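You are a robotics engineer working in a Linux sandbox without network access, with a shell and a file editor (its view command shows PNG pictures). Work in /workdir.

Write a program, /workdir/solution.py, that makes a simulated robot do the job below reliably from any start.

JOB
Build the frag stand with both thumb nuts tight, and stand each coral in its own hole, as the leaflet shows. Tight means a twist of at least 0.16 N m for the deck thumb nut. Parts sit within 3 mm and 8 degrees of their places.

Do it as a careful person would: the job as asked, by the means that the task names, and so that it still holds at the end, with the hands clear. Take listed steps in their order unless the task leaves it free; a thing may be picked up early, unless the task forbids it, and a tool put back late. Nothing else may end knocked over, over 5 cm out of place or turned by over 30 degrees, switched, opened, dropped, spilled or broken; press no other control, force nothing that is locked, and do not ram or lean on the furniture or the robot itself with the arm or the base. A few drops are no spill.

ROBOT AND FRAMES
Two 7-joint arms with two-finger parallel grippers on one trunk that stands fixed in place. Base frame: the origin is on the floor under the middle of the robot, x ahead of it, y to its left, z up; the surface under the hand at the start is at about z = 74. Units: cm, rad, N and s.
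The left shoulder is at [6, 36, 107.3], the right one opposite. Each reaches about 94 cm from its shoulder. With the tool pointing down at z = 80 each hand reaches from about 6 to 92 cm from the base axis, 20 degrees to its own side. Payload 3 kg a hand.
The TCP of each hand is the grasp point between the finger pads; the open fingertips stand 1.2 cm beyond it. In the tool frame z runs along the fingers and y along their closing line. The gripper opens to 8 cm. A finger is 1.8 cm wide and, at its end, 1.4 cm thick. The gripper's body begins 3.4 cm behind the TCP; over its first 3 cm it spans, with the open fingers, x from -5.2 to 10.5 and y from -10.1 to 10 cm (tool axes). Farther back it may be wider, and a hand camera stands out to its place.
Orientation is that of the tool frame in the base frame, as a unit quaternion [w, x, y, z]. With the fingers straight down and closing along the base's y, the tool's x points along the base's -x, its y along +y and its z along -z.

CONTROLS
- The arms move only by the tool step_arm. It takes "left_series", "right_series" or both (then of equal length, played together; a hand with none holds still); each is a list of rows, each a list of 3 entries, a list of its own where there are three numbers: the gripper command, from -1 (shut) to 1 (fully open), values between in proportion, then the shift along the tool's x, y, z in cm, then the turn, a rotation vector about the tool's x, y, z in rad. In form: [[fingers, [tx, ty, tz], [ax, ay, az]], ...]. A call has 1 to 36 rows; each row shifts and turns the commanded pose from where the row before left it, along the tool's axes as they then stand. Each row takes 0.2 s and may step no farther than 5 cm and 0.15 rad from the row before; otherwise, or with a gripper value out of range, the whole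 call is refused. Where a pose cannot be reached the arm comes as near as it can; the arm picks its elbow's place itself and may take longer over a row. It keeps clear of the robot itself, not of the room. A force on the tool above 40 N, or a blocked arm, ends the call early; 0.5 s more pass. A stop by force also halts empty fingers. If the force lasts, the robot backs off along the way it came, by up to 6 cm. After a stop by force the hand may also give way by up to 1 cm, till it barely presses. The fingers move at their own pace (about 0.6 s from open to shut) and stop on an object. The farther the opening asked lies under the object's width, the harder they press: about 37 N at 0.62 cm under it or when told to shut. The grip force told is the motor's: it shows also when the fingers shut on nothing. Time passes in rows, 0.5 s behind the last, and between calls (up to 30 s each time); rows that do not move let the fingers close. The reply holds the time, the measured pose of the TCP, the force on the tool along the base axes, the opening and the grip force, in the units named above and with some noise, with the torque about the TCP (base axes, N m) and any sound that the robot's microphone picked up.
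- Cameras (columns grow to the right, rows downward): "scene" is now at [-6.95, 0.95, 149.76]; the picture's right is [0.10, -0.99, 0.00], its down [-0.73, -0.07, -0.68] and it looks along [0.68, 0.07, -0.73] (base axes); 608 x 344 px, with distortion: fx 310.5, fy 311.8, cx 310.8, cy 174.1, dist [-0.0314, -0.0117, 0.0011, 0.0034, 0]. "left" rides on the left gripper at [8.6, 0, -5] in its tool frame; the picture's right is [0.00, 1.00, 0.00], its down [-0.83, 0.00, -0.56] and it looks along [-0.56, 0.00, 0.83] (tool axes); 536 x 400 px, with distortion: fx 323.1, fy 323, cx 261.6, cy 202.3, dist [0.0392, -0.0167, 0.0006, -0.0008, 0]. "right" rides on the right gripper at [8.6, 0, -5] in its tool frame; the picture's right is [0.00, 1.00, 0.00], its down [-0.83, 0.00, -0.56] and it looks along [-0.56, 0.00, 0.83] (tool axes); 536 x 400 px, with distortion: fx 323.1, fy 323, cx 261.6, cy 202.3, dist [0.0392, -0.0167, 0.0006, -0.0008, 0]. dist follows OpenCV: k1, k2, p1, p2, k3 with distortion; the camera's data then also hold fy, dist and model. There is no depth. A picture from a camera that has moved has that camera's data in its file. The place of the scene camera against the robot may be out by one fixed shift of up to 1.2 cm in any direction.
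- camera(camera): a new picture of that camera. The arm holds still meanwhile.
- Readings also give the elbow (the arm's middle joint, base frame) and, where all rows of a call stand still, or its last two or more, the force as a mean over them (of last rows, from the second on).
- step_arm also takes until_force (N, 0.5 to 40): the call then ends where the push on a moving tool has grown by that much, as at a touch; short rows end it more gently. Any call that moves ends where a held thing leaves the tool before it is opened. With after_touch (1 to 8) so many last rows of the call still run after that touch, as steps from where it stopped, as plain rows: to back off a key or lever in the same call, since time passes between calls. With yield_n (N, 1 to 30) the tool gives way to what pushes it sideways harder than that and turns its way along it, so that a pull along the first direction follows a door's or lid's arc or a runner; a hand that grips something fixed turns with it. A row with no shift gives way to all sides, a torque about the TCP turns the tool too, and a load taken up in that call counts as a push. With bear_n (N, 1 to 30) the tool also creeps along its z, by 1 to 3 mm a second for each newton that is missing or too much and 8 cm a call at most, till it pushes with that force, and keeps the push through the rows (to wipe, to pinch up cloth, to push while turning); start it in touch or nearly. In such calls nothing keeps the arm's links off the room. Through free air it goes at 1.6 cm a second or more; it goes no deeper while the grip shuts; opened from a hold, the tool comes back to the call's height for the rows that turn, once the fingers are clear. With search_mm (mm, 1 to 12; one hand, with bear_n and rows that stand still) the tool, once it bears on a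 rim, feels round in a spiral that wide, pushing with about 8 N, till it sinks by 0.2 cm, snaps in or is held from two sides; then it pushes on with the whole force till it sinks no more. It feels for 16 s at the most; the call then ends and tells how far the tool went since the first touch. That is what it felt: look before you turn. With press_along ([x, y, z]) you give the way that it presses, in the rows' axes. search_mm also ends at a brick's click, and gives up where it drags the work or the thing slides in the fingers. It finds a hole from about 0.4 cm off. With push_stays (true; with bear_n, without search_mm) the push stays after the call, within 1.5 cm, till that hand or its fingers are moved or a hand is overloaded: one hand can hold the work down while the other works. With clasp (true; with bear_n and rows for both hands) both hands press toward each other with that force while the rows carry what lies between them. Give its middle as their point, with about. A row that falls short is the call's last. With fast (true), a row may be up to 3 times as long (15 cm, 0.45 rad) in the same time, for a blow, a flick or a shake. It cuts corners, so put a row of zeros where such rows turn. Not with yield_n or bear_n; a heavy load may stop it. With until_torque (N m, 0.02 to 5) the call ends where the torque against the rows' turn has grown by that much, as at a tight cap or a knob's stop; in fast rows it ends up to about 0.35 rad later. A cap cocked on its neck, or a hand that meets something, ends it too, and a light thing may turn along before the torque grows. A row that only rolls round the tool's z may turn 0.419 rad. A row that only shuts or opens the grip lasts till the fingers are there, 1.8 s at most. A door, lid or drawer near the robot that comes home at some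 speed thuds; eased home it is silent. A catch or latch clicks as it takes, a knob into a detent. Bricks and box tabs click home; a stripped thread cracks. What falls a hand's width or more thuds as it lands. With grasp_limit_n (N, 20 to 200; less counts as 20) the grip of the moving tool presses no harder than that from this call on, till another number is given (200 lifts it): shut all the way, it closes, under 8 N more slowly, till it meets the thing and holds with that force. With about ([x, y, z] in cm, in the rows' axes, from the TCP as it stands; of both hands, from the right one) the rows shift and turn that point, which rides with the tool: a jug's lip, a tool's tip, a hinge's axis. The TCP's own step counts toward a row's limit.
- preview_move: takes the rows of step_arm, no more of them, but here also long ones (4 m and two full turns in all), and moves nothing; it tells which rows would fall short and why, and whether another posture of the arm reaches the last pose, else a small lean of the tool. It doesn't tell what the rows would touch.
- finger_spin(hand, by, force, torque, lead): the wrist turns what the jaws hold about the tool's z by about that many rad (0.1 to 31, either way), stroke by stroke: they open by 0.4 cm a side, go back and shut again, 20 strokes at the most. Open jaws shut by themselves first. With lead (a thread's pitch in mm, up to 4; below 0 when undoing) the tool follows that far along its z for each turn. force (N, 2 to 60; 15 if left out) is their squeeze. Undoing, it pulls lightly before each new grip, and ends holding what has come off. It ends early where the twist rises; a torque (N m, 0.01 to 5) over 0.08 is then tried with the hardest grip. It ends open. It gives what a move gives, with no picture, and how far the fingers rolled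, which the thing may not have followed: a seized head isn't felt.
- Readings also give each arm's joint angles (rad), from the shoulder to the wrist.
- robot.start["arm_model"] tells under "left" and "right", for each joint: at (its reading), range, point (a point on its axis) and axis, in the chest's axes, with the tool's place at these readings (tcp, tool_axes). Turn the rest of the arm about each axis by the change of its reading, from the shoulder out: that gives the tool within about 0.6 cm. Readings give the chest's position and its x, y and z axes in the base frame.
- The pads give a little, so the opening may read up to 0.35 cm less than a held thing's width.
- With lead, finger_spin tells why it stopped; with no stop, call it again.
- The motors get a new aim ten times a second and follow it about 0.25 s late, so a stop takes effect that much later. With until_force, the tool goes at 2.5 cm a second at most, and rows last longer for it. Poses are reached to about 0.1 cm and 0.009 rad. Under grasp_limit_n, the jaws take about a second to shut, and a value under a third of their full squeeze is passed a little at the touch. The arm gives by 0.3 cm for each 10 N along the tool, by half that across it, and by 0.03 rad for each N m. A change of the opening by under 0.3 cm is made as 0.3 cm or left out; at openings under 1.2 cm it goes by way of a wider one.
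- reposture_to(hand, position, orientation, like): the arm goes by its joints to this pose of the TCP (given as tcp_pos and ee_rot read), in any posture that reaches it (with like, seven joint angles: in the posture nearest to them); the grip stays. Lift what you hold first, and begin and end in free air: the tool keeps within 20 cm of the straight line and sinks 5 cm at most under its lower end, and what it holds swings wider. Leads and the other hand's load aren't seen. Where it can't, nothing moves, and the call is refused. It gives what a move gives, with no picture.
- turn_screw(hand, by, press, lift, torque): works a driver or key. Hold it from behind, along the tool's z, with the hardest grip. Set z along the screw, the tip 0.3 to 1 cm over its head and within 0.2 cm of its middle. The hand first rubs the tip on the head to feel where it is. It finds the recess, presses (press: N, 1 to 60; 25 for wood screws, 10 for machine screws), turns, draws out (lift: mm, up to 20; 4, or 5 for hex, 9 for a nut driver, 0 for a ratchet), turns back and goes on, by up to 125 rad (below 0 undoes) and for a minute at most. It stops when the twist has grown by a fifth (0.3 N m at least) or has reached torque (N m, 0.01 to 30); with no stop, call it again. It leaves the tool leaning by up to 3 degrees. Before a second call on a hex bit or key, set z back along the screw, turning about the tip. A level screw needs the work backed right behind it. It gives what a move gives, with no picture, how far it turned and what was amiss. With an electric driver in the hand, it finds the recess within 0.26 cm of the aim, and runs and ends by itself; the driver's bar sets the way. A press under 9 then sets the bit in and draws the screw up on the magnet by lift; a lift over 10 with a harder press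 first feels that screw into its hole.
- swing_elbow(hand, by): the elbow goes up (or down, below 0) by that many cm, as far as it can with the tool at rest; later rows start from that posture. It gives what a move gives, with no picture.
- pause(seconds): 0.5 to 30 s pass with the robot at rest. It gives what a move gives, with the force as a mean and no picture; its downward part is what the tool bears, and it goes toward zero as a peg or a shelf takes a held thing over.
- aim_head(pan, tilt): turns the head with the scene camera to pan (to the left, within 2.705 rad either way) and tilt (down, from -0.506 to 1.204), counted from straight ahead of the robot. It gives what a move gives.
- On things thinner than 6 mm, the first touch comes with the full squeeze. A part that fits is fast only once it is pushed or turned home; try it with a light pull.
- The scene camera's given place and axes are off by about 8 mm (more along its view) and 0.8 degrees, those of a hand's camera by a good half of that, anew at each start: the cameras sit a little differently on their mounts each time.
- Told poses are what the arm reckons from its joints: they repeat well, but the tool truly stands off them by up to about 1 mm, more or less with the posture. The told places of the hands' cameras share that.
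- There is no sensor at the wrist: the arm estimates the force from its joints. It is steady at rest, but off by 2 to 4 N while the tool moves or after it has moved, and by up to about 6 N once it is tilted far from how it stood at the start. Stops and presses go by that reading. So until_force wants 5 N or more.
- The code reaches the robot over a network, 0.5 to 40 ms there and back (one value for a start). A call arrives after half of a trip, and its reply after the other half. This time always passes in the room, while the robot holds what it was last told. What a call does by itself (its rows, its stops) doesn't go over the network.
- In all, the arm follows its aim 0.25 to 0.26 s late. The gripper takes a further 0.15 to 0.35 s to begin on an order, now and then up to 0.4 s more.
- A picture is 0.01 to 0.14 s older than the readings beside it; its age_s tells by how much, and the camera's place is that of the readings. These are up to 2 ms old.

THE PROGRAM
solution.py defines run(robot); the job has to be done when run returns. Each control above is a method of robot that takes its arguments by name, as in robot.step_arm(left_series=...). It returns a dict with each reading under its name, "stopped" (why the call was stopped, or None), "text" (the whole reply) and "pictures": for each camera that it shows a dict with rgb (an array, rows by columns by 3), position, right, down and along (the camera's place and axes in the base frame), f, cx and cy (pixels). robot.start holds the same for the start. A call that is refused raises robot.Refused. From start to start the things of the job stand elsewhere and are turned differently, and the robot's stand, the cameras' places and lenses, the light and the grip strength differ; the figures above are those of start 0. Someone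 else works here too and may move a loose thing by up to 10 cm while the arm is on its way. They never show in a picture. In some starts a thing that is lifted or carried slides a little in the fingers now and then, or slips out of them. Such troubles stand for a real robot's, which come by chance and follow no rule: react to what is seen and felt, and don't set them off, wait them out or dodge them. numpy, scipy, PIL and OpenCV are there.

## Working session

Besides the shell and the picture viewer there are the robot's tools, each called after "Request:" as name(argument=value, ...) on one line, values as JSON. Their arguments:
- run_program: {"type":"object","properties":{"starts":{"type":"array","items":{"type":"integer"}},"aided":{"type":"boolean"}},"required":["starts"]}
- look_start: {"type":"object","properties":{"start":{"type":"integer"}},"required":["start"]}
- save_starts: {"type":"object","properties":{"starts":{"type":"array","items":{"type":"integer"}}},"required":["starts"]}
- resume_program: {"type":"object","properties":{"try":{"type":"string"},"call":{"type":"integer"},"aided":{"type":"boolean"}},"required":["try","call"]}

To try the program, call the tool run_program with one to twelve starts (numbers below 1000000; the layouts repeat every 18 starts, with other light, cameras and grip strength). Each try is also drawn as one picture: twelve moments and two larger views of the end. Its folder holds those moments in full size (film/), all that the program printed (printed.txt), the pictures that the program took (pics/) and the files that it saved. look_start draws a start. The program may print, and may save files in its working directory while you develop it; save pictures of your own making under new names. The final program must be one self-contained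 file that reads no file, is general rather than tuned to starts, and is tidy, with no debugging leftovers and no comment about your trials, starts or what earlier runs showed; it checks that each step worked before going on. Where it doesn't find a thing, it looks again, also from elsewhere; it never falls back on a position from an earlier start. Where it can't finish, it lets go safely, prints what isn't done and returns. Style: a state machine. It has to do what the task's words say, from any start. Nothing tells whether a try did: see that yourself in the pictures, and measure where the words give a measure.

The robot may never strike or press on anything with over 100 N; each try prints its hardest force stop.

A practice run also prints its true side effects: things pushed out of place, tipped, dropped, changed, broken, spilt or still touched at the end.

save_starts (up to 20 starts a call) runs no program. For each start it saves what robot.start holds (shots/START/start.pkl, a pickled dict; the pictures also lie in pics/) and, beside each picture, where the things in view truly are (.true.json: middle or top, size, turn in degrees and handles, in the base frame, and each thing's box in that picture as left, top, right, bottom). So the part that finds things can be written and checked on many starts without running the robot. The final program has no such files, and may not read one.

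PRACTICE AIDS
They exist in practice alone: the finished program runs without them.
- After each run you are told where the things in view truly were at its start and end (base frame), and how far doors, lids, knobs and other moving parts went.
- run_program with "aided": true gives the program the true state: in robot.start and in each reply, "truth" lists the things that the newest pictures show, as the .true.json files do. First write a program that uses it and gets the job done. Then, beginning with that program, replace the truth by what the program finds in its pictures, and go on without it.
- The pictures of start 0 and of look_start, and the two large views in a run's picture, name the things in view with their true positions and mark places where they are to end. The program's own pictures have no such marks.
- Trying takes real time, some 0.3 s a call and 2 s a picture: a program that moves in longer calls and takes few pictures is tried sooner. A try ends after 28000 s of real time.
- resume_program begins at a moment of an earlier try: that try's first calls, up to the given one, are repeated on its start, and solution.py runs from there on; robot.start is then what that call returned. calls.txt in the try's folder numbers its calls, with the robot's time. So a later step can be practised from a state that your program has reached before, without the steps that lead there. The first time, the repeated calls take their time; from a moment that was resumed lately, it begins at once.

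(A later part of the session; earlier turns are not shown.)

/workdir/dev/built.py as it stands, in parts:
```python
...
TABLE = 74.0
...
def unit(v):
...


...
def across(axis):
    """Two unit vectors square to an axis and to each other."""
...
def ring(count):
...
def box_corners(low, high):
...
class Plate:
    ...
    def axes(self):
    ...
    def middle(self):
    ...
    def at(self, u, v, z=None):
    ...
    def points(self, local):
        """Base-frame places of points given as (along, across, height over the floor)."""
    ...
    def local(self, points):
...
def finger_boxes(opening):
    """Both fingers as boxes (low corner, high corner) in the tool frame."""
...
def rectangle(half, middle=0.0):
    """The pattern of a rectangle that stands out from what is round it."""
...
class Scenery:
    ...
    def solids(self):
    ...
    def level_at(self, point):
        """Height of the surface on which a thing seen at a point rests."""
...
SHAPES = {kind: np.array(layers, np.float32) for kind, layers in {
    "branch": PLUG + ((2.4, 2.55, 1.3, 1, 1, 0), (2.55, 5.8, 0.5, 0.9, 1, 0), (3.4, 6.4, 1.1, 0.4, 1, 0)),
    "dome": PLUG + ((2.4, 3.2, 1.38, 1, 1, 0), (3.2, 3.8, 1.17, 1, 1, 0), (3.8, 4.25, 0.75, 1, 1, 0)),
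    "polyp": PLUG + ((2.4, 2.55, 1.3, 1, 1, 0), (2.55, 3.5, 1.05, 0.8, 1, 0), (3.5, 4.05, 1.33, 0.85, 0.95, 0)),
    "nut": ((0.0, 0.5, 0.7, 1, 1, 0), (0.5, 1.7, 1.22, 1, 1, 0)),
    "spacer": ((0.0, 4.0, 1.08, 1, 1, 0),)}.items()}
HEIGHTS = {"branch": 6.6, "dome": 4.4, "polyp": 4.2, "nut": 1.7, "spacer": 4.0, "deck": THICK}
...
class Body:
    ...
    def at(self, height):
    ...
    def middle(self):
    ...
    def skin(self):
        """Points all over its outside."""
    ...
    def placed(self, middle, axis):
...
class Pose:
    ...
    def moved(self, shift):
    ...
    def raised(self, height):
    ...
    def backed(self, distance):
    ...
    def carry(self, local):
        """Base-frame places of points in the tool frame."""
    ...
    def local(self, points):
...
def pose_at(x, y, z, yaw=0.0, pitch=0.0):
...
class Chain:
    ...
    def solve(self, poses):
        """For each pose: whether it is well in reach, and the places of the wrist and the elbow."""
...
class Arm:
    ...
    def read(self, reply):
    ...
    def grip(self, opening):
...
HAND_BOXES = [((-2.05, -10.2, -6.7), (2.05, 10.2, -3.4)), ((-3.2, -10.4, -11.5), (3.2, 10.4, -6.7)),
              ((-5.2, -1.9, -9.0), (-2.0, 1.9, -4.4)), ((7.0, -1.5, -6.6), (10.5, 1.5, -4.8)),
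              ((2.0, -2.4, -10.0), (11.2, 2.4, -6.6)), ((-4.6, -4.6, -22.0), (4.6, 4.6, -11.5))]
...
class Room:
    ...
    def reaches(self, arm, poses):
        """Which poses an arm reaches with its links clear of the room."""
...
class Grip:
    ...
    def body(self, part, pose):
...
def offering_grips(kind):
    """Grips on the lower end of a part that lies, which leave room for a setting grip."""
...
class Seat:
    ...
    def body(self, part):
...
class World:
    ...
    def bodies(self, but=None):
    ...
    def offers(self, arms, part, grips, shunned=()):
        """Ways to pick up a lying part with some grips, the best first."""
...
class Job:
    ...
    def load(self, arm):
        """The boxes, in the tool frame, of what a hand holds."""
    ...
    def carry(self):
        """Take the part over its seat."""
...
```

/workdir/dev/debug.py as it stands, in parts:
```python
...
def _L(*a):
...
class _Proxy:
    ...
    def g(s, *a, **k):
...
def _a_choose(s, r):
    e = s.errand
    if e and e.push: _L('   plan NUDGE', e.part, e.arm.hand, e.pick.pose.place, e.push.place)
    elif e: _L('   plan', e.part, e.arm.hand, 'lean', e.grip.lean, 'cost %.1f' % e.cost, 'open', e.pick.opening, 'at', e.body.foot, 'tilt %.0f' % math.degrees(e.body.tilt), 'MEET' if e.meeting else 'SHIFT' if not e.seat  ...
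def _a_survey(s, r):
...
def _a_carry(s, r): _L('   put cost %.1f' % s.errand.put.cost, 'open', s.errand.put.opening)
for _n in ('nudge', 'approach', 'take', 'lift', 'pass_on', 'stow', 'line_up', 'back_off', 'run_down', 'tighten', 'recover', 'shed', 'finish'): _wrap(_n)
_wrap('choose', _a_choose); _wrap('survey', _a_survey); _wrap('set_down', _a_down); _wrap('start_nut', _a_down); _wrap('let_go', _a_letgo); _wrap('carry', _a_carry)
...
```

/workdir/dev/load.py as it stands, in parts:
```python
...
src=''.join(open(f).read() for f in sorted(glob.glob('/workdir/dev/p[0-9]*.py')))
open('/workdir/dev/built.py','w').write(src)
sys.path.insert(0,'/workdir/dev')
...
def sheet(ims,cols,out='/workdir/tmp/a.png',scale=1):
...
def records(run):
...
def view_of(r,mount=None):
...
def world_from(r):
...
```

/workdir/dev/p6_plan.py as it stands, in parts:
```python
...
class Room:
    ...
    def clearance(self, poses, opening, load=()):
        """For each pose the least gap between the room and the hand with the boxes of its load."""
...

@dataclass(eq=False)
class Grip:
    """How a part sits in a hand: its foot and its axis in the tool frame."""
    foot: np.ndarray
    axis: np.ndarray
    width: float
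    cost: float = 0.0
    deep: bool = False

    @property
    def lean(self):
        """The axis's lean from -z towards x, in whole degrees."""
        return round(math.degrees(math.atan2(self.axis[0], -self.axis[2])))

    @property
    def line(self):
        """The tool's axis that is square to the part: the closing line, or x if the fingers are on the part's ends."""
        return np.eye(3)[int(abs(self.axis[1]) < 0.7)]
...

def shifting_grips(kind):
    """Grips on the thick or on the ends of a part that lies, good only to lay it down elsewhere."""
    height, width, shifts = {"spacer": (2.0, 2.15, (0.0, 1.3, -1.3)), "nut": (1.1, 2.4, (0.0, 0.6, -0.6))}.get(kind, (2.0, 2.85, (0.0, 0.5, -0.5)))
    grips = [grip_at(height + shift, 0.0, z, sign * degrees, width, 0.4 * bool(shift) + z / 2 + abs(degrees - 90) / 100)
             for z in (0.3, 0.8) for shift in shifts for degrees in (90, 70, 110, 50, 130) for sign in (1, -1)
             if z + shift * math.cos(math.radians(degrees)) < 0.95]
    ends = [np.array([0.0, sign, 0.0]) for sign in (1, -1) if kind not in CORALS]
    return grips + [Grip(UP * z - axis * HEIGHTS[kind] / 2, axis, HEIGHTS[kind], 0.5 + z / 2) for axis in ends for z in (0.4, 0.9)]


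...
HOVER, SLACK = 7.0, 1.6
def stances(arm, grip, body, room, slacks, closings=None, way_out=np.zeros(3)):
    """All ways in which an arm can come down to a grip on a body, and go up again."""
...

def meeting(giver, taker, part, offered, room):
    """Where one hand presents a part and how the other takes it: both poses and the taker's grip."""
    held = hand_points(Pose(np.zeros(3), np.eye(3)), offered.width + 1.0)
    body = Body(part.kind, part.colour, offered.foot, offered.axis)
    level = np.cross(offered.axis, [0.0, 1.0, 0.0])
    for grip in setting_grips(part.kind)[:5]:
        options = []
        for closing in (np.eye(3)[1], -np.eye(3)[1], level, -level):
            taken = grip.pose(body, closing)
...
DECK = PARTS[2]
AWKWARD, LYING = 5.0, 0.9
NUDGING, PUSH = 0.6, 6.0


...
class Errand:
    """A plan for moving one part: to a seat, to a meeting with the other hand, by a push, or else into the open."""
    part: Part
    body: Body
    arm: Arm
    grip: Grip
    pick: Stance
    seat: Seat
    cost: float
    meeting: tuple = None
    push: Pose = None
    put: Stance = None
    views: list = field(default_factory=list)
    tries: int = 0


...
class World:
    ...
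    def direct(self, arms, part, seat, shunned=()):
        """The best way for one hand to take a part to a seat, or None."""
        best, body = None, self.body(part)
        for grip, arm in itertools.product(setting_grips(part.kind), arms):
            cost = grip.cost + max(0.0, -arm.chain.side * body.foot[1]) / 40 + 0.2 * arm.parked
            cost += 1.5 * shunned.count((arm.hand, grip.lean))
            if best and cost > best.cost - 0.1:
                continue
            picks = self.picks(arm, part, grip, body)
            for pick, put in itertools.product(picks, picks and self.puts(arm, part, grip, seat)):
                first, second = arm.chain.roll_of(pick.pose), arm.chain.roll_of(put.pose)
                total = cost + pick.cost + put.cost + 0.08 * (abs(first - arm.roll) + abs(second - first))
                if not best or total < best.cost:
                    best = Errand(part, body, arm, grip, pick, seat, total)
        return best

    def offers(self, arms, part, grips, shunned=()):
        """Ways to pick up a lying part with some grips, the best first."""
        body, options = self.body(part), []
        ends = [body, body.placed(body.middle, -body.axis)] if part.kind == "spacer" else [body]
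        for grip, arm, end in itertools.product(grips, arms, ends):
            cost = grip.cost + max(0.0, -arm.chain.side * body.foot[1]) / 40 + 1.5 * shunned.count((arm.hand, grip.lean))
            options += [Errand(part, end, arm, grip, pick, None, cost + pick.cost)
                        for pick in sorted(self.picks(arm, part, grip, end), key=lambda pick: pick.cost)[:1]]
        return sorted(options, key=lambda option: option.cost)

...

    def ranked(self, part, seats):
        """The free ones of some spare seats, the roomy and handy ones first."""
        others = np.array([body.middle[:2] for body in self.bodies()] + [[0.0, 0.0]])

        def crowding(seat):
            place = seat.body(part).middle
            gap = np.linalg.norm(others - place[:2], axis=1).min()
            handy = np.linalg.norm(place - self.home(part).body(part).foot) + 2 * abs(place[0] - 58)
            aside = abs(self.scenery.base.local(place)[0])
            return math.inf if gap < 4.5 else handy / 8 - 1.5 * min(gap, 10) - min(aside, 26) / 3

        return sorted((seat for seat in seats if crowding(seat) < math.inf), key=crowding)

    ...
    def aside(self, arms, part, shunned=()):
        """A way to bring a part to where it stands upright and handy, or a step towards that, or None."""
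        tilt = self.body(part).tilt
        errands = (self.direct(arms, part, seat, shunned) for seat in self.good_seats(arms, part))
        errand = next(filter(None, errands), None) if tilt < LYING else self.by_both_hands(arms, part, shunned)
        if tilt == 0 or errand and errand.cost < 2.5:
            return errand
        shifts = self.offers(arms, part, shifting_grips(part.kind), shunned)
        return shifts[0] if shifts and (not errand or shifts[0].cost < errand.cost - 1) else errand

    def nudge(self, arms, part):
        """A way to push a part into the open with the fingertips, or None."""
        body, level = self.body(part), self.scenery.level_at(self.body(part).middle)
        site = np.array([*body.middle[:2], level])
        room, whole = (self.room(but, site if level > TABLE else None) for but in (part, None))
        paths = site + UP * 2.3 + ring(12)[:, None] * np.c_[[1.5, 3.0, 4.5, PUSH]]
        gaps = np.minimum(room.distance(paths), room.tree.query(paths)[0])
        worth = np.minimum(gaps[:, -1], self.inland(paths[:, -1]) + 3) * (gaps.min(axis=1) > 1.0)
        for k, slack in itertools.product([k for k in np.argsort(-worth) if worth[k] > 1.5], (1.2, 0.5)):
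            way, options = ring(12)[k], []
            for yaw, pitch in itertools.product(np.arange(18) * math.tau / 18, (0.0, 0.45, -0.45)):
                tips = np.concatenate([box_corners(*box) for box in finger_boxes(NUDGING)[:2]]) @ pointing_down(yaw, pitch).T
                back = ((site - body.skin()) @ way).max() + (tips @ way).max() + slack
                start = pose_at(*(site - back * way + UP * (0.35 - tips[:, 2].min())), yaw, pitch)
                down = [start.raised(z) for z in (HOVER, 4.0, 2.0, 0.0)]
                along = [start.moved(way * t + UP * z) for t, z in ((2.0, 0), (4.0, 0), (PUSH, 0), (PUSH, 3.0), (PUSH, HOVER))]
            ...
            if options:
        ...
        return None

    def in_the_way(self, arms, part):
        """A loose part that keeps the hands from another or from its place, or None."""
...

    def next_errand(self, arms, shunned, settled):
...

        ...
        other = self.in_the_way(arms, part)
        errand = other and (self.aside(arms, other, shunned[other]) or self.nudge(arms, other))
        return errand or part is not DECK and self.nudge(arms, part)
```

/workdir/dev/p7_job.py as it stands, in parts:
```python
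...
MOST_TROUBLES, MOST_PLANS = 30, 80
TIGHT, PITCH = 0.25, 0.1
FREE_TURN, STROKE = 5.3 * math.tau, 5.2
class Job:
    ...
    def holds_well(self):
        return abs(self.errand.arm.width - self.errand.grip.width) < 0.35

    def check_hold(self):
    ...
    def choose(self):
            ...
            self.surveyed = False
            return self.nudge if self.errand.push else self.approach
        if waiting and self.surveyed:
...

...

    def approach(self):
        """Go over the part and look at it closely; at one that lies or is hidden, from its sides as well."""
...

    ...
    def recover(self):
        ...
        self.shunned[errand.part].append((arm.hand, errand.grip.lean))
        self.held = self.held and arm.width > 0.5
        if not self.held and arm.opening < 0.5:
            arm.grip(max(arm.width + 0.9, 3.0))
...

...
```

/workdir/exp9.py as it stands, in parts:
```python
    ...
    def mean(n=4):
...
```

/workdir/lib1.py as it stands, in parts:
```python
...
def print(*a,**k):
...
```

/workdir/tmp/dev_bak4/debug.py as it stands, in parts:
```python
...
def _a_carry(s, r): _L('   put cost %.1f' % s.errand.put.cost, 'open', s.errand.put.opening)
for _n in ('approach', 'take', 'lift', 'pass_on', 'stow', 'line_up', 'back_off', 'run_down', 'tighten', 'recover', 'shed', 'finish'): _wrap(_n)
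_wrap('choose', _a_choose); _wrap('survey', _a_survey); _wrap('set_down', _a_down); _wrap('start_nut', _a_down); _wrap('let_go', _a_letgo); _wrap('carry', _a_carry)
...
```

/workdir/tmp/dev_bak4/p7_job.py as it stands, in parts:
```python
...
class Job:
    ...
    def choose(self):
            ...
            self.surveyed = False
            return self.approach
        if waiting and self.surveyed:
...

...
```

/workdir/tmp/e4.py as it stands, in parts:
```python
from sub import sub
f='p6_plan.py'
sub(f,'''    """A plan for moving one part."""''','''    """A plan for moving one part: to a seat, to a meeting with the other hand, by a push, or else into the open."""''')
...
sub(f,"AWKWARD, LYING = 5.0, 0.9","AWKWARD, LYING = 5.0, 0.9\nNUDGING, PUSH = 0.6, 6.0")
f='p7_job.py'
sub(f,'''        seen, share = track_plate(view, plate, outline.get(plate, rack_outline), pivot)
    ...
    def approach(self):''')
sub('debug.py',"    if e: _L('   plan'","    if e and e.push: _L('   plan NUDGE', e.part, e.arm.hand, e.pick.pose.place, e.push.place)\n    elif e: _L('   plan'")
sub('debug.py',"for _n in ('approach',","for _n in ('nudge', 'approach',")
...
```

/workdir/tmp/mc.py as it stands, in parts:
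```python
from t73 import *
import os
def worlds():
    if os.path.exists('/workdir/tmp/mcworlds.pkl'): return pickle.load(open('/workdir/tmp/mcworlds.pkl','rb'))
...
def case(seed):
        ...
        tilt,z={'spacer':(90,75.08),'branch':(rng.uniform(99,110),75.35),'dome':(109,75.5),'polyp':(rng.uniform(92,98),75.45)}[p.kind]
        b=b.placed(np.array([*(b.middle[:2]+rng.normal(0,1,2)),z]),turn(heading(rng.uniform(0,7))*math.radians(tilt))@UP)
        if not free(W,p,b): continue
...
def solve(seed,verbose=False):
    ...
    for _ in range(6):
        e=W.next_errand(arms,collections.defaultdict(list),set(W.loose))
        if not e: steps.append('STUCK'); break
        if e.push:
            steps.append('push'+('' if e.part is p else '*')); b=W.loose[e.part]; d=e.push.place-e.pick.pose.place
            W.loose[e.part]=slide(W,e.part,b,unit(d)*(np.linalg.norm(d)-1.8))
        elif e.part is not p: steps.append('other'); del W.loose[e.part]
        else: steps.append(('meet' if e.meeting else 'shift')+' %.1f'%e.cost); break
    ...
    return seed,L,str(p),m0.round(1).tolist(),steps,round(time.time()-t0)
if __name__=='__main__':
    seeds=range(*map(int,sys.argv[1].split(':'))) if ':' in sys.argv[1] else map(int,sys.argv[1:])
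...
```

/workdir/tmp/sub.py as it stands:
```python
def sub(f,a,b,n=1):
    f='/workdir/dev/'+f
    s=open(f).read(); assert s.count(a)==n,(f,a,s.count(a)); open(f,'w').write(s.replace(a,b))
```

```bash
cd /workdir/tmp && python3 - <<'E'
s=open('/workdir/dev/load.py').read()
s=s.replace("open('/workdir/dev/built.py','w').write(src)","import os\nopen(f'/workdir/dev/built{os.getpid()}.tmp','w').write(src); os.replace(f'/workdir/dev/built{os.getpid()}.tmp','/workdir/dev/built.py'); sys.dont_write_bytecode=True")
open('/workdir/dev/load.py','w').write(s)
E
rm -rf ../dev/__pycache__; cat > mcmap.py <<'E'
from mc import *
def draw(W,p,title,size=360,cm=18,poses=()):
    c=W.body(p).middle; k=size/(2*cm); im=np.full((size,size,3),235,np.uint8)
    px=lambda P:np.round(np.c_[size/2-(P[:,1]-c[1])*k,size/2-(P[:,0]-c[0])*k]).astype(np.int32)
    for s in W.scenery.solids():
        cv2.fillPoly(im,[cv2.convexHull(px(s))],(200,200,200)) 
    for s in W.scenery.solids(): cv2.polylines(im,[cv2.convexHull(px(s))],True,(0,0,0))
    for b in W.bodies(p): cv2.fillPoly(im,[cv2.convexHull(px(b.skin()))],(200,120,0) if b.kind=='branch' else (0,160,0))
    b=W.body(p); a1,a2=across(b.axis); R=ring(28)
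    for z0,z1,r,*_ in SHAPES[b.kind]:
        cv2.fillPoly(im,[cv2.convexHull(px(np.concatenate([b.at(z)+r*(R[:,:1]*a1+R[:,1:2]*a2) for z in (z0,z1)])))],(0,0,255))
    for P,o in poses:
        for box in finger_boxes(o)[:2]+HAND_BOXES[:1]: cv2.polylines(im,[cv2.convexHull(px(P.carry(box_corners(*box))))],True,(255,0,255))
    cv2.putText(im,title,(5,15),0,.5,(0,0,255)); cv2.rectangle(im,(0,0),(size,size),(0,0,0)); return im
if __name__=='__main__':
    ims=[]
    for s in sys.argv[1:]:
        L,W,p=case(int(s)); ims.append(draw(W,p,f'{s} {p.kind} {W.body(p).middle[:2].round()}',300))
    sheet(ims,6)
E
python3 mcmap.py 8 13 16 31 33 34 38 51 57 60 61 68 73 87 92 93 100 102 7 52 86 75 90 98
```

```text
(no output)
```

View /workdir/tmp/a.png

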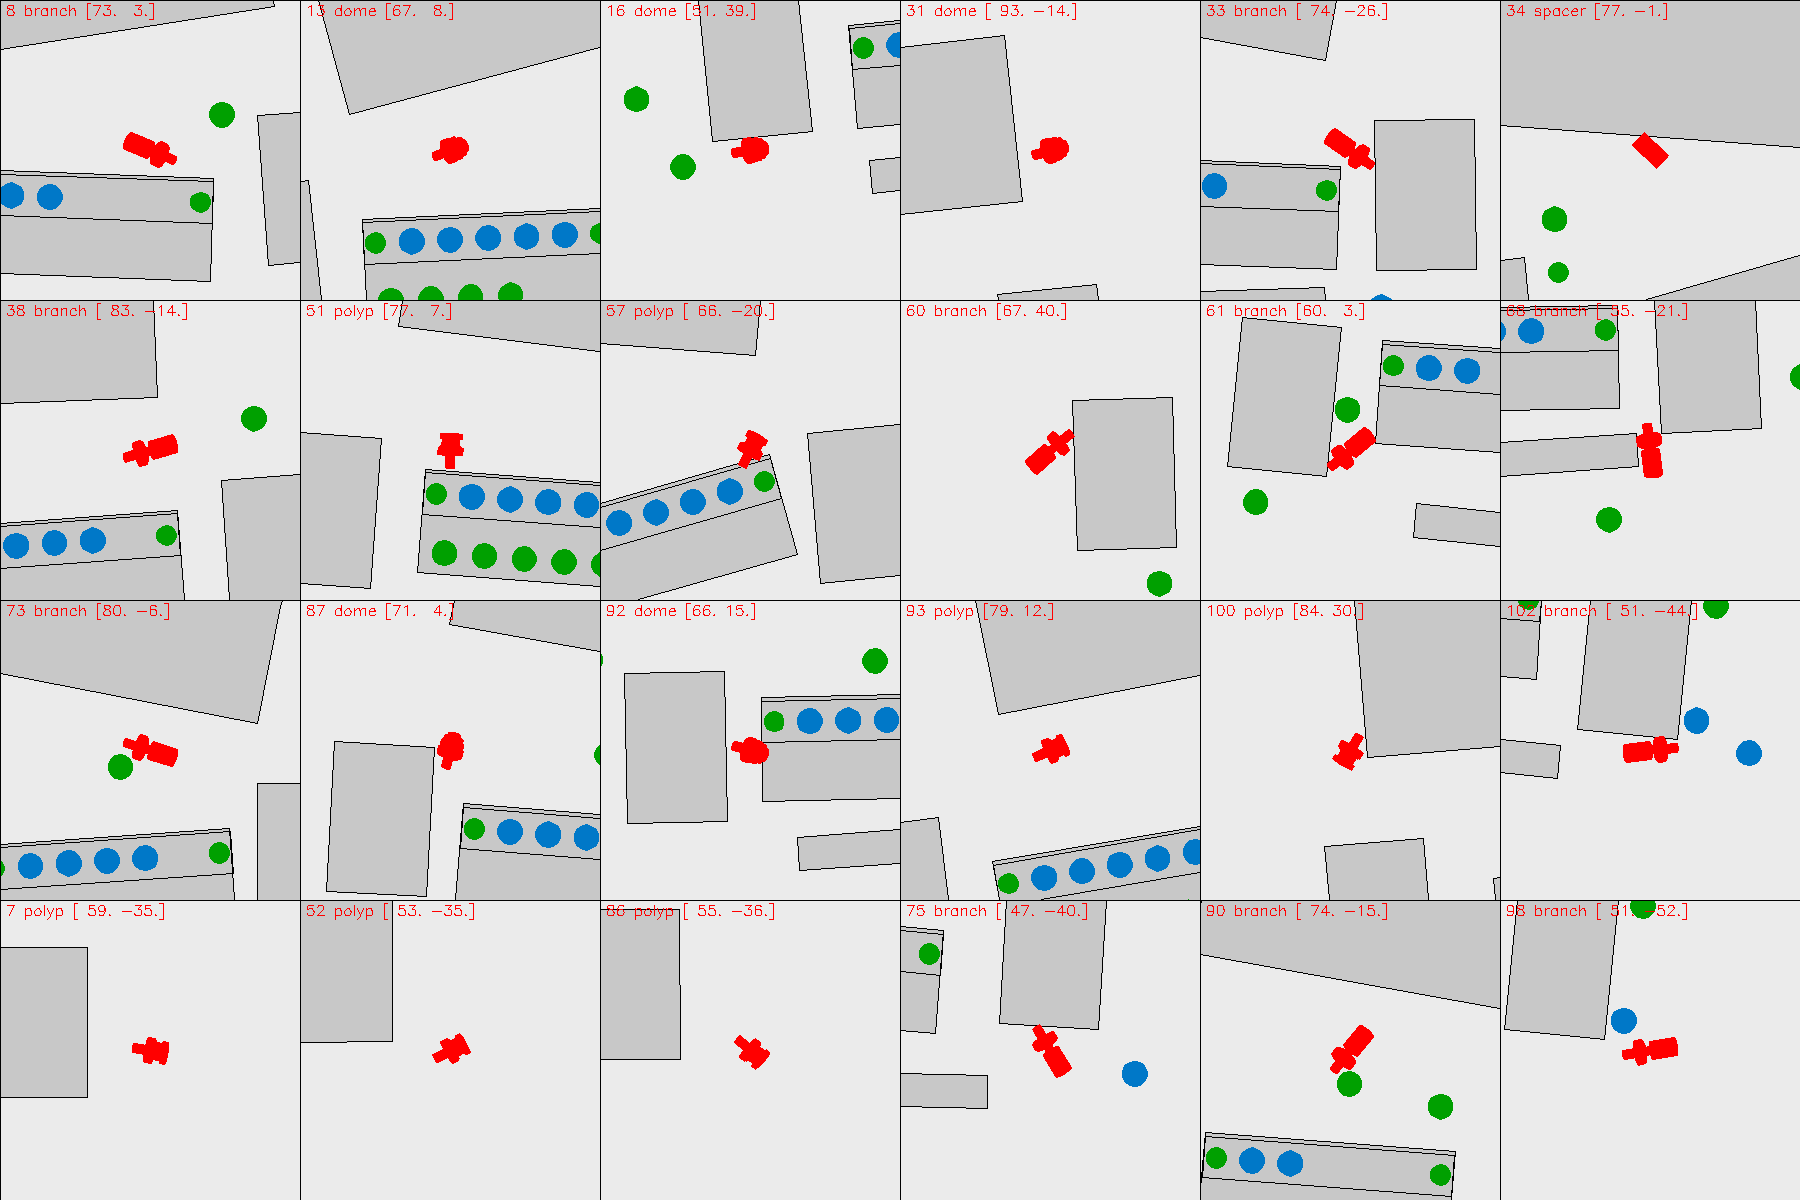

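```bash
cd /workdir/tmp && cat > t74.py <<'E'
from mc import *
best=[]
for run in ('034_start131','034_start127'):
    R=records(run); W=world_from(R[-1]); c=W.scenery.leaflet.points([[0,7,87]])[0]
    for k,r in enumerate(R):
        d=c-r['cam']['position']; cs=unit(d)@r['cam']['along']
        best.append((cs,run,k,r))
best.sort(key=lambda x:-x[0]); print([b[:3] for b in best[:4]])
sheet([bgr(view_of(b[3]).rgb) for b in best[:2]],2,scale=1.8)
L,W,p=case(7); print(W.loose[p],W.scenery,[ (o.arm.hand,o.grip.lean,round(o.cost,1)) for o in W.offers(arms,p,offering_grips(p.kind))])
E
python3 t74.py
```

```text
[(np.float64(0.8729543964463324), '034_start131', 12), (np.float64(0.8725444146734372), '034_start131', 244), (np.float64(0.8721428902154281), '034_start131', 162), (np.float64(0.8719705771357077), '034_start131', 112)]
Body(kind='polyp', colour='green', foot=array([ 59.69, -33.29,  75.69]), axis=array([-0.17, -0.98, -0.12])) Scenery(base=Plate(x=np.float64(61.53879045025079), y=np.float64(3.1375551486507014), yaw=np.float64(-1.4027093883519017), top=77.0), deck=Plate(x=np.float64(64.79228229439296), y=np.float64(3.6896337844448817), yaw=np.float64(-1.4027093883519017), top=81.8), racks=[Plate(x=np.float64(60.877141969343825), y=np.float64(30.29887549019727), yaw=np.float64(0.11891062960394559), top=76.4), Plate(x=np.float64(62.66786110753601), y=np.float64(-21.791776469558684), yaw=np.float64(0.001699127647649586), top=76.4)], leaflet=Plate(x=np.float64(86.79999999999978), y=np.float64(-2.3999999999989825), yaw=np.float64(-1.3788101090755203), top=101.0), rest=Plate(x=np.float64(50.329690576406975), y=np.float64(1.267560205480088), yaw=np.float64(-1.4324922946488745), top=75.8)) [('right', 110, np.float64(0.3)), ('right', 90, np.float64(0.5)), ('right', -90, np.float64(0.5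)), ('right', 110, np.float64(0.8)), ('right', 90, np.float64(1.0)), ('right', -90, np.float64(1.0)), ('right', 130, np.float64(1.3)), ('right', 130, np.float64(1.9))]
```

View /workdir/tmp/a.png

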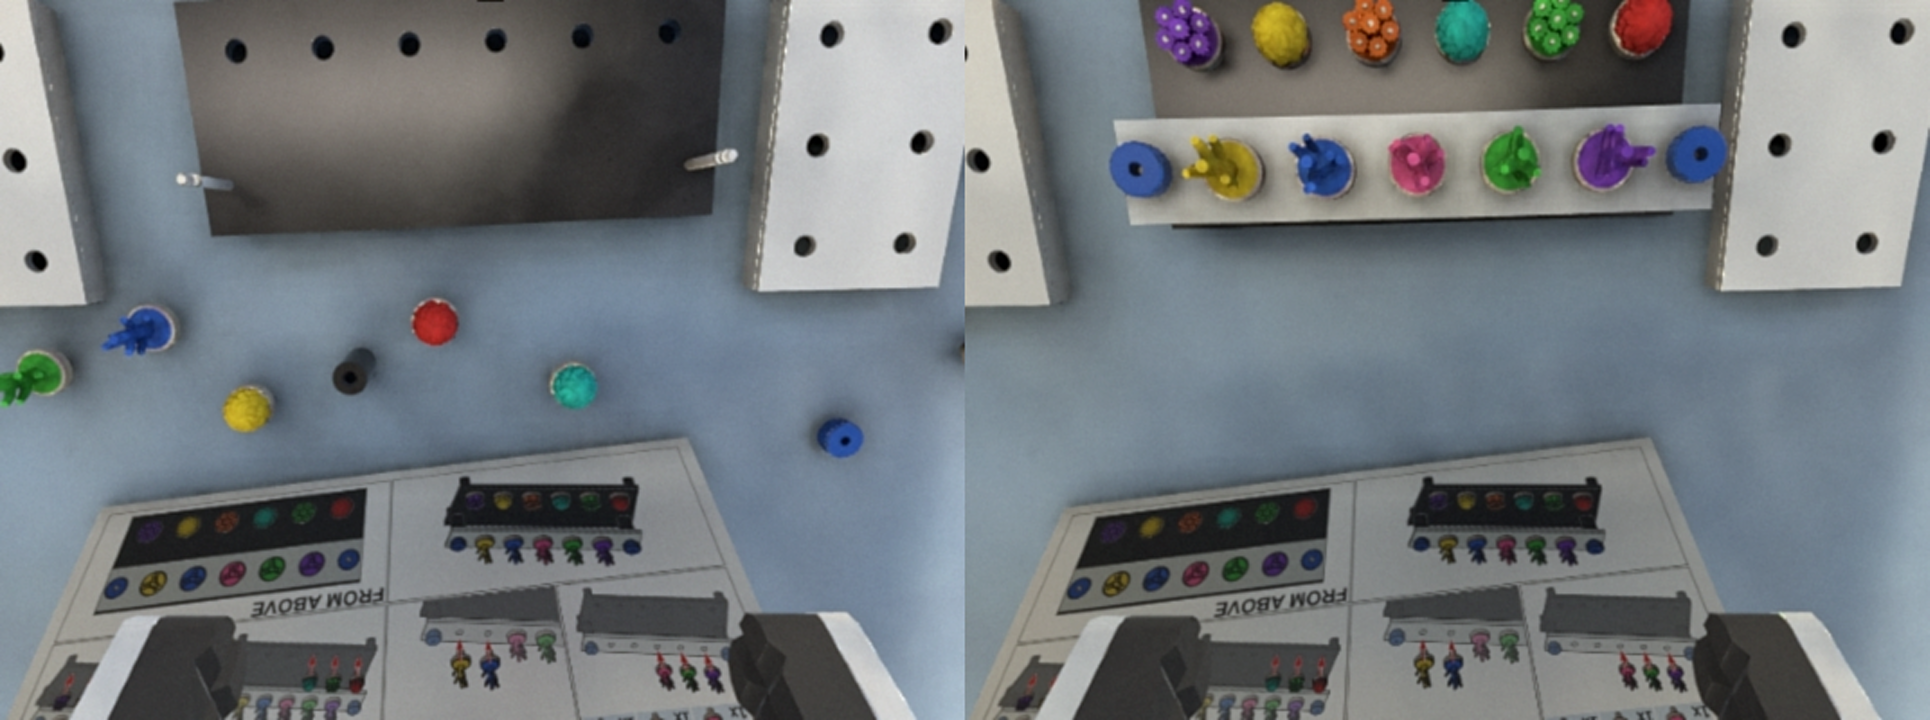

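```bash
cd /workdir/tmp && cat > e10.py <<'E'
from sub import sub
import re
f='p6_plan.py'
s=open('/workdir/dev/'+f).read()
a=s.index('def shifting_grips'); b=s.index('@dataclass\nclass Stance')
s=s[:a]+'''def pinches(body, level):
    """Poses and grips that get hold of a body from any side, the safest first; good only to lay it down elsewhere."""
    skin, found = body.skin(), []
    for height, yaw, pitch, gap in itertools.product(
            np.arange(0.4, HEIGHTS[body.kind] - 0.3, 0.8), np.arange(24) * math.tau / 24, (0, 0.35, -0.35, 0.7, -0.7), (0.35, 0.8)):
        pose = pose_at(*body.at(height), yaw, pitch)
        pose = pose.backed((level + gap + 0.9 * abs(math.sin(pitch)) - pose.place[2]) / math.cos(pitch) + 1.2)
        x, y, z = pose.local(skin).T
        passed, touched = (abs(x) < 1.4) & (z < 1.6), (abs(x) < 0.8) & (z < 1.0)
        if touched.sum() < 8:
            continue
        ends = [skin[touched & (abs(y - end) < 0.15)].mean(axis=0) for end in (y[touched].min(), y[touched].max())]
        askew = np.linalg.norm(np.cross(unit(ends[1] - ends[0]), pose.axes[:, 1]))
        lever = abs(pose.local(body.at(min(2.2, HEIGHTS[body.kind] / 2)))[0])
        cost = 2 * askew + 0.2 * lever + 0.5 * gap + 0.5 * abs(body.axis @ pose.axes[:, 1])
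        pose = pose.moved(pose.axes[:, 1] * (y[passed].min() + y[passed].max()) / 2)
        found.append((pose, Grip(pose.local(body.foot), body.axis @ pose.axes, np.ptp(y[passed]), cost, rough=True)))
    return sorted(found, key=lambda pinch: pinch[1].cost)


'''+s[b:]
a=s.index('    def nudge'); b=s.index('    def in_the_way')
open('/workdir/tmp/nudge_old.py','w').write(s[a:b])
s=s[:a]+s[b:]
open('/workdir/dev/'+f,'w').write(s)
sub(f,"    deep: bool = False\n","    deep: bool = False\n    rough: bool = False\n")
sub(f,'''        if tilt == 0 or errand and errand.cost < 2.5:
            return errand
        shifts = self.offers(arms, part, shifting_grips(part.kind), shunned)
        return shifts[0] if shifts and (not errand or shifts[0].cost < errand.cost - 1) else errand
''','''        if tilt == 0 or errand and errand.cost < 2.5:
            return errand
        shift = self.into_the_open(arms, part, shunned)
        return shift if shift and (not errand or shift.cost < errand.cost - 1) else errand
''')
sub(f,'''    def ranked(self, part, seats):''','''    def into_the_open(self, arms, part, shunned=()):
        """The best way to get hold of a part anyhow, or None."""
        body, best = self.body(part), None
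        level, way_out = self.scenery.level_at(body.middle), self.way_out(body)
        room = self.room(part, np.array([*body.middle[:2], level]) if level > TABLE else None)
        for pose, grip in pinches(body, level):
            if best and grip.cost > best.cost - 0.3:
                break
            slacks = [slack for slack in (SLACK, 0.9, 0.36) if grip.width + slack <= 8.0]
            if not slacks or room.clearance([pose, pose.raised(2.5)], grip.width + slacks[-1]).min() < 0.03:
                continue
            for arm in arms:
                for pick in stances(arm, grip, body, room, slacks, [pose.axes @ grip.line], way_out):
                    cost = reluctance(arm, grip, body, shunned) + pick.cost
                    if not best or cost < best.cost:
                        best = Errand(part, body, arm, grip, pick, None, cost)
        return best

    def ranked(self, part, seats):''')
sub(f,'''def meeting(giver''','''def reluctance(arm, grip, body, shunned):
    """What speaks against an arm's grip on a body; `shunned` lists the hands and leans that have failed on it."""
    return grip.cost + max(0.0, -arm.chain.side * body.foot[1]) / 40 + 1.5 * shunned.count((arm.hand, grip.lean))


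def meeting(giver''')
sub(f,'''            cost = grip.cost + max(0.0, -arm.chain.side * body.foot[1]) / 40 + 0.2 * arm.parked
            cost += 1.5 * shunned.count((arm.hand, grip.lean))
''','''            cost = reluctance(arm, grip, body, shunned) + 0.2 * arm.parked
''')
sub(f,'''            cost = grip.cost + max(0.0, -arm.chain.side * body.foot[1]) / 40 + 1.5 * shunned.count((arm.hand, grip.lean))
            options += [Errand(part, end, arm, grip, pick, None, cost + pick.cost)
''','''            options += [Errand(part, end, arm, grip, pick, None, reluctance(arm, grip, body, shunned) + pick.cost)
''')
sub(f,'''        errand = other and (self.aside(arms, other, shunned[other]) or self.nudge(arms, other))
        return errand or part is not DECK and self.nudge(arms, part)
''','''        errand = other and (self.aside(arms, other, shunned[other]) or self.into_the_open(arms, other, shunned[other]))
        return errand or part is not DECK and self.into_the_open(arms, part, shunned[part])
''')
E
python3 e10.py; sed -i 's/set(W.loose))$/set(W.loose)-{p})/; s/(.meet. if e.meeting else .shift.)/("meet" if e.meeting else "direct" if e.seat else "shift %.1f"%e.grip.cost)/' mc.py; export OMP_NUM_THREADS=1 OPENBLAS_NUM_THREADS=1; (python3 mc.py 8 13 16 31 33 34 38 51 57 60 61 68 >o1 & python3 mc.py 73 87 92 93 100 102 7 52 86 75 90 98 > o2; wait); cat o1 o2
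```

```text
8 12 pink branch coral [72.6, 2.8, 75.4] ['STUCK'] 29
13 16 yellow dome coral [66.7, 7.7, 75.5] ['shift 1.0 1.1'] 1
16 9 red dome coral [51.3, 39.0, 75.5] ['shift 1.0 2.2'] 2
31 9 yellow dome coral [92.7, -13.9, 75.5] ['STUCK'] 6
33 15 blue branch coral [73.6, -26.1, 75.4] ['shift 1.0 1.3'] 1
34 1 black spacer [77.0, -1.3, 75.1] ['shift 0.9 1.1'] 1
38 4 yellow branch coral [83.2, -14.2, 75.4] ['shift 1.0 1.5'] 2
51 6 purple polyp coral [76.9, 7.4, 75.4] ['STUCK'] 7
57 1 green polyp coral [65.9, -20.3, 75.4] ['STUCK'] 15
60 3 pink branch coral [66.8, 40.4, 75.4] ['shift 0.8 1.0'] 1
61 7 pink branch coral [60.4, 2.9, 75.4] ['other', 'shift 1.4 1.6'] 14
68 8 yellow branch coral [55.2, -20.7, 75.4] ['shift 0.8 1.3'] 2
73 14 yellow branch coral [79.6, -5.7, 75.4] ['shift 1.0 1.3'] 1
87 11 red dome coral [70.5, 4.2, 75.5] ['shift 1.0 1.0'] 2
92 8 red dome coral [65.8, 14.5, 75.5] ['STUCK'] 17
93 17 purple polyp coral [78.5, 12.0, 75.4] ['shift 0.7 1.2'] 1
100 13 orange polyp coral [83.9, 30.1, 75.4] ['shift 0.6 1.2'] 1
102 7 purple branch coral [50.7, -43.8, 75.4] ['shift 1.2 1.2'] 2
7 17 green polyp coral [59.3, -35.3, 75.4] ['meet 0.3'] 1
52 17 green polyp coral [52.6, -34.7, 75.4] ['meet 0.3'] 1
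86 17 green polyp coral [54.7, -36.2, 75.4] ['meet 0.3'] 1
75 11 purple branch coral [47.4, -40.2, 75.4] ['shift 1.0 1.1'] 2
90 11 pink branch coral [74.0, -14.8, 75.4] ['shift 0.8 0.9'] 1
98 7 green branch coral [50.7, -52.5, 75.4] ['shift 0.9 1.0'] 1
```

```bash
cd /workdir/tmp && cat > t75.py <<'E'
from mcmap import *
ims=[]
for s in sys.argv[1:]:
    L,W,p=case(int(s)); b=W.body(p); room=W.room(p); P=[(q,g) for q,g in pinches(b,74.) if g.width+.36<=8]
    gaps=np.array([room.clearance([q,q.raised(2.5),q.raised(5)],g.width+.36).min() for q,g in P])
    reach=np.any([room.reaches(a,[q for q,g in P]) for a in arms],axis=0); ik=np.any([a.chain.solve([q for q,g in P])[0] for a in arms],axis=0)
    print(s,len(P),'best gap %.2f'%gaps.max(),'ik',ik.sum(),gaps[ik].max(initial=-9).round(2),'reach',reach.sum(),gaps[reach].max(initial=-9).round(2),W.way_out(b))
    k=np.argmax(gaps-9*~reach); q,g=P[k]; print('   ',q.place,q.axes[:,2],q.axes[:,0],g.width,g.cost); ims.append(draw(W,p,s,360,poses=[(q,g.width+.36)]))
sheet(ims,5)
E
python3 t75.py 8 31 51 57 92
```

```text
8 1892 best gap 1.77 ik 1524 -0.08 reach 1385 -0.08 [0. 0. 0.]
    [71.89  2.61 75.79] [-0.33 -0.09 -0.94] [-0.91 -0.24  0.34] 5.560341910429621 1.1152309069059874
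31 1200 best gap 1.87 ik 3 -1.06 reach 3 -1.06 [0. 0. 0.]
    [ 91.71 -14.14  76.3 ] [ 0.62  0.17 -0.76] [0.74 0.2  0.64] 4.498705720988114 0.9713332164886718
51 1200 best gap 1.67 ik 714 -0.83 reach 623 -0.83 [0. 0. 0.]
    [76.82  7.4  75.55] [ 0.  0. -1.] [ 1. -0.  0.] 2.993468529311297 0.3691383765694471
57 1200 best gap 0.66 ik 1077 0.66 reach 899 0.34 [1.63 0.46 0.  ]
    [ 67.64 -21.27  75.85] [-0.56  0.32 -0.76] [-0.66  0.38  0.64] 2.9345738912602366 0.5653368211352867
92 1200 best gap 0.14 ik 1162 0.14 reach 1090 0.14 [-0.02  1.4   0.  ]
    [65.81 16.22 76.24] [-0.   -0.34 -0.94] [ 0.    0.94 -0.34] 3.0542048373523434 1.625487464553214
```

View /workdir/tmp/a.png

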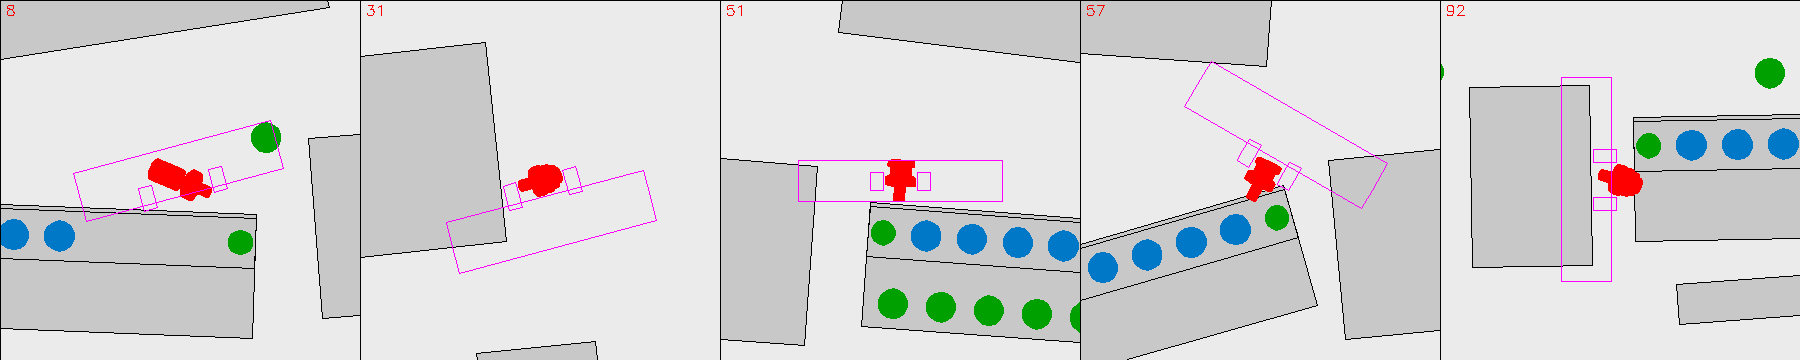

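```bash
cd /workdir/tmp && cat > e11.py <<'E'
from sub import sub
f='p6_plan.py'
sub(f,'''    skin, found = body.skin(), []
    for height, yaw, pitch, gap in itertools.product(
            np.arange(0.4, HEIGHTS[body.kind] - 0.3, 0.8), np.arange(24) * math.tau / 24, (0, 0.35, -0.35, 0.7, -0.7), (0.35, 0.8)):
''','''    skin, heights, found = body.skin(), np.arange(0.4, HEIGHTS[body.kind] - 0.3, 0.8), []
    yaws, pitches = np.arange(24) * math.tau / 24, (0.0, 0.13, -0.13, 0.28, -0.28, 0.47, -0.47, 0.7, -0.7)
    for height, yaw, pitch, gap in itertools.product(heights, yaws, pitches, (0.35, 0.8)):
''')
sub(f,'''NUDGING, PUSH = 0.6, 6.0
''','')
sub(f,'''    push: Pose = None
''','')
sub(f,"to a meeting with the other hand, by a push, or else","to a meeting with the other hand, or else")
f='p7_job.py'
s=open('/workdir/dev/'+f).read()
a=s.index('    def nudge'); b=s.index('    def approach'); s=s[:a]+s[b:]; open('/workdir/dev/'+f,'w').write(s)
sub(f,"return self.nudge if self.errand.push else self.approach","return self.approach")
sub(f,'''        return abs(self.errand.arm.width - self.errand.grip.width) < 0.35
''','''        width, grip = self.errand.arm.width, self.errand.grip
        return width > EMPTY if grip.rough else abs(width - grip.width) < 0.35
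''')
sub(f,"self.held and arm.width > 0.5","self.held and arm.width > EMPTY")
sub(f,"not self.held and arm.opening < 0.5","not self.held and arm.opening < EMPTY")
sub(f,"TIGHT, PITCH = 0.25, 0.1","EMPTY, TIGHT, PITCH = 0.3, 0.25, 0.1")
sub('debug.py',"""    if e and e.push: _L('   plan NUDGE', e.part, e.arm.hand, e.pick.pose.place, e.push.place)
    elif e:""","    if e:")
sub('debug.py',"('nudge', 'approach'","('approach'")
E
python3 e11.py; python3 - <<'E'
s=open('/workdir/tmp/mc.py').read()
a=s.index("        if e.push:"); b=s.index("        elif e.part is not p")
s=s[:a]+s[b:].replace("elif e.part","if e.part",1)
s=s.replace("        b=b.placed(np.array([*(b.middle","        if seed>=1000: tilt,z=0,74+HEIGHTS[p.kind]/2\n        b=b.placed(np.array([*(b.middle")
open('/workdir/tmp/mc.py','w').write(s)
E
grep -h "w0\.[0-5]" ../runs/034*/log.txt | grep -o " w0\.[0-9]*" | sort | uniq -c | head -30
export OMP_NUM_THREADS=1 OPENBLAS_NUM_THREADS=1; (timeout 560 python3 mc.py 0:300 >o1 & timeout 560 python3 mc.py 1000:1300 > o2; wait); wc -l o1 o2; grep -c shift o1 o2;  cat o1 o2 | grep "STUCK\|LOOP\|other"
```

```text
     34  w0.0
      6  w0.58
  300 o1
   70 o2
  370 total
o1:91
o2:5
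31 9 yellow dome coral [92.7, -13.9, 75.5] ['STUCK'] 9
51 6 purple polyp coral [76.9, 7.4, 75.4] ['STUCK'] 11
61 7 pink branch coral [60.4, 2.9, 75.4] ['other', 'shift 1.4 1.6'] 22
92 8 red dome coral [65.8, 14.5, 75.5] ['STUCK'] 23
118 7 purple polyp coral [75.7, -9.6, 75.4] ['STUCK'] 10
205 9 yellow dome coral [91.9, -14.5, 75.5] ['STUCK'] 12
206 9 yellow dome coral [97.2, -21.7, 75.5] ['STUCK'] 48
218 10 purple polyp coral [59.9, 14.3, 75.4] ['STUCK'] 9
229 9 yellow dome coral [90.4, -11.7, 75.5] ['STUCK'] 8
242 13 black spacer [68.1, 8.9, 75.1] ['STUCK'] 23
264 2 pink branch coral [78.6, -2.8, 75.4] ['STUCK'] 41
1055 8 orange polyp coral [76.8, 3.7, 76.1] ['STUCK'] 82
1066 17 blue branch coral [69.6, 1.9, 77.3] ['STUCK'] 99
```

```bash
cd /workdir/tmp && python3 t75.py 118 205 218 229 242 264 1055 1066 92 31; awk '{print $NF}' o2 | sort -n | tail -12 | tr '\n' ' '; grep shift o2
```

```text
118 2160 best gap 0.31 ik 1503 -0.14 reach 1394 -0.14 [0. 0. 0.]
    [75.85 -9.77 76.2 ] [-0.27  0.07 -0.96] [ 0.93 -0.25 -0.28] 4.492176498212693 1.0747027500855295
205 2160 best gap 1.95 ik 42 -0.18 reach 42 -0.18 [0. 0. 0.]
    [ 90.68 -14.82  76.3 ] [ 0.62  0.17 -0.76] [0.74 0.2  0.64] 3.8612080335229013 1.0502672490403155
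218 2160 best gap 0.01 ik 2139 0.01 reach 2055 0.01 [-0.04 -0.45  0.  ]
    [60.03 14.15 76.28] [-0.12 -0.44 -0.89] [-0.23 -0.86  0.45] 4.4725287241393605 1.2268667625248426
229 2160 best gap 0.53 ik 60 -1.25 reach 60 -1.25 [0. 0. 0.]
    [ 88.81 -12.65  76.28] [ 0.39  0.23 -0.89] [-0.77 -0.45 -0.45] 3.257525456721643 1.2489583707925949
242 2138 best gap -0.10 ik 2030 -0.1 reach 2030 -0.1 [3.24 0.22 0.  ]
    [70.28  8.53 76.28] [-0.45  0.   -0.89] [-0.89  0.    0.45] 2.3955994209236406 0.9659678508995735
264 3440 best gap 1.91 ik 1422 -0.6 reach 1350 -0.6 [ 0.47 -0.05  0.  ]
    [80.59 -3.96 76.11] [ 0.13 -0.03 -0.99] [ 0.96 -0.26  0.13] 3.531530654200686 1.6591534964085315
1055 2160 best gap 0.39 ik 1273 -0.27 reach 1048 -0.27 [0. 0. 0.]
    [76.78  3.71 75.55] [ 0.  0. -1.] [ 1. -0.  0.] 2.9247837365454714 0.17500000000000024
1066 3456 best gap 0.70 ik 3221 -0.16 reach 3007 -0.16 [0. 0. 0.]
    [70.2   2.21 75.83] [-0.39 -0.23 -0.89] [ 0.77  0.45 -0.45] 2.986269076339432 0.4288856978922167
92 2160 best gap 0.55 ik 2102 0.55 reach 2028 0.55 [-0.02  1.4   0.  ]
    [65.76 15.67 76.28] [-0.   -0.45 -0.89] [-0.   -0.89  0.45] 3.1501098694216267 1.8528058757402504
31 2160 best gap 1.95 ik 3 -1.06 reach 3 -1.06 [0. 0. 0.]
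    [ 91.71 -14.14  76.3 ] [ 0.62  0.17 -0.76] [0.74 0.2  0.64] 4.498705720988114 0.9713332164886718
3 3 3 4 4 43 48 60 63 75 82 99 1003 5 purple branch coral [56.0, -31.8, 77.3] ['shift 0.2 0.2'] 60
1021 3 pink branch coral [62.6, 36.8, 77.3] ['shift 0.2 0.2'] 43
1043 12 purple branch coral [59.2, -21.3, 77.3] ['shift 0.5 1.1'] 63
1050 6 yellow branch coral [69.1, -24.7, 77.3] ['shift 0.7 2.6'] 75
1064 14 green branch coral [76.1, -23.6, 77.3] ['shift 0.4 1.0'] 48
```

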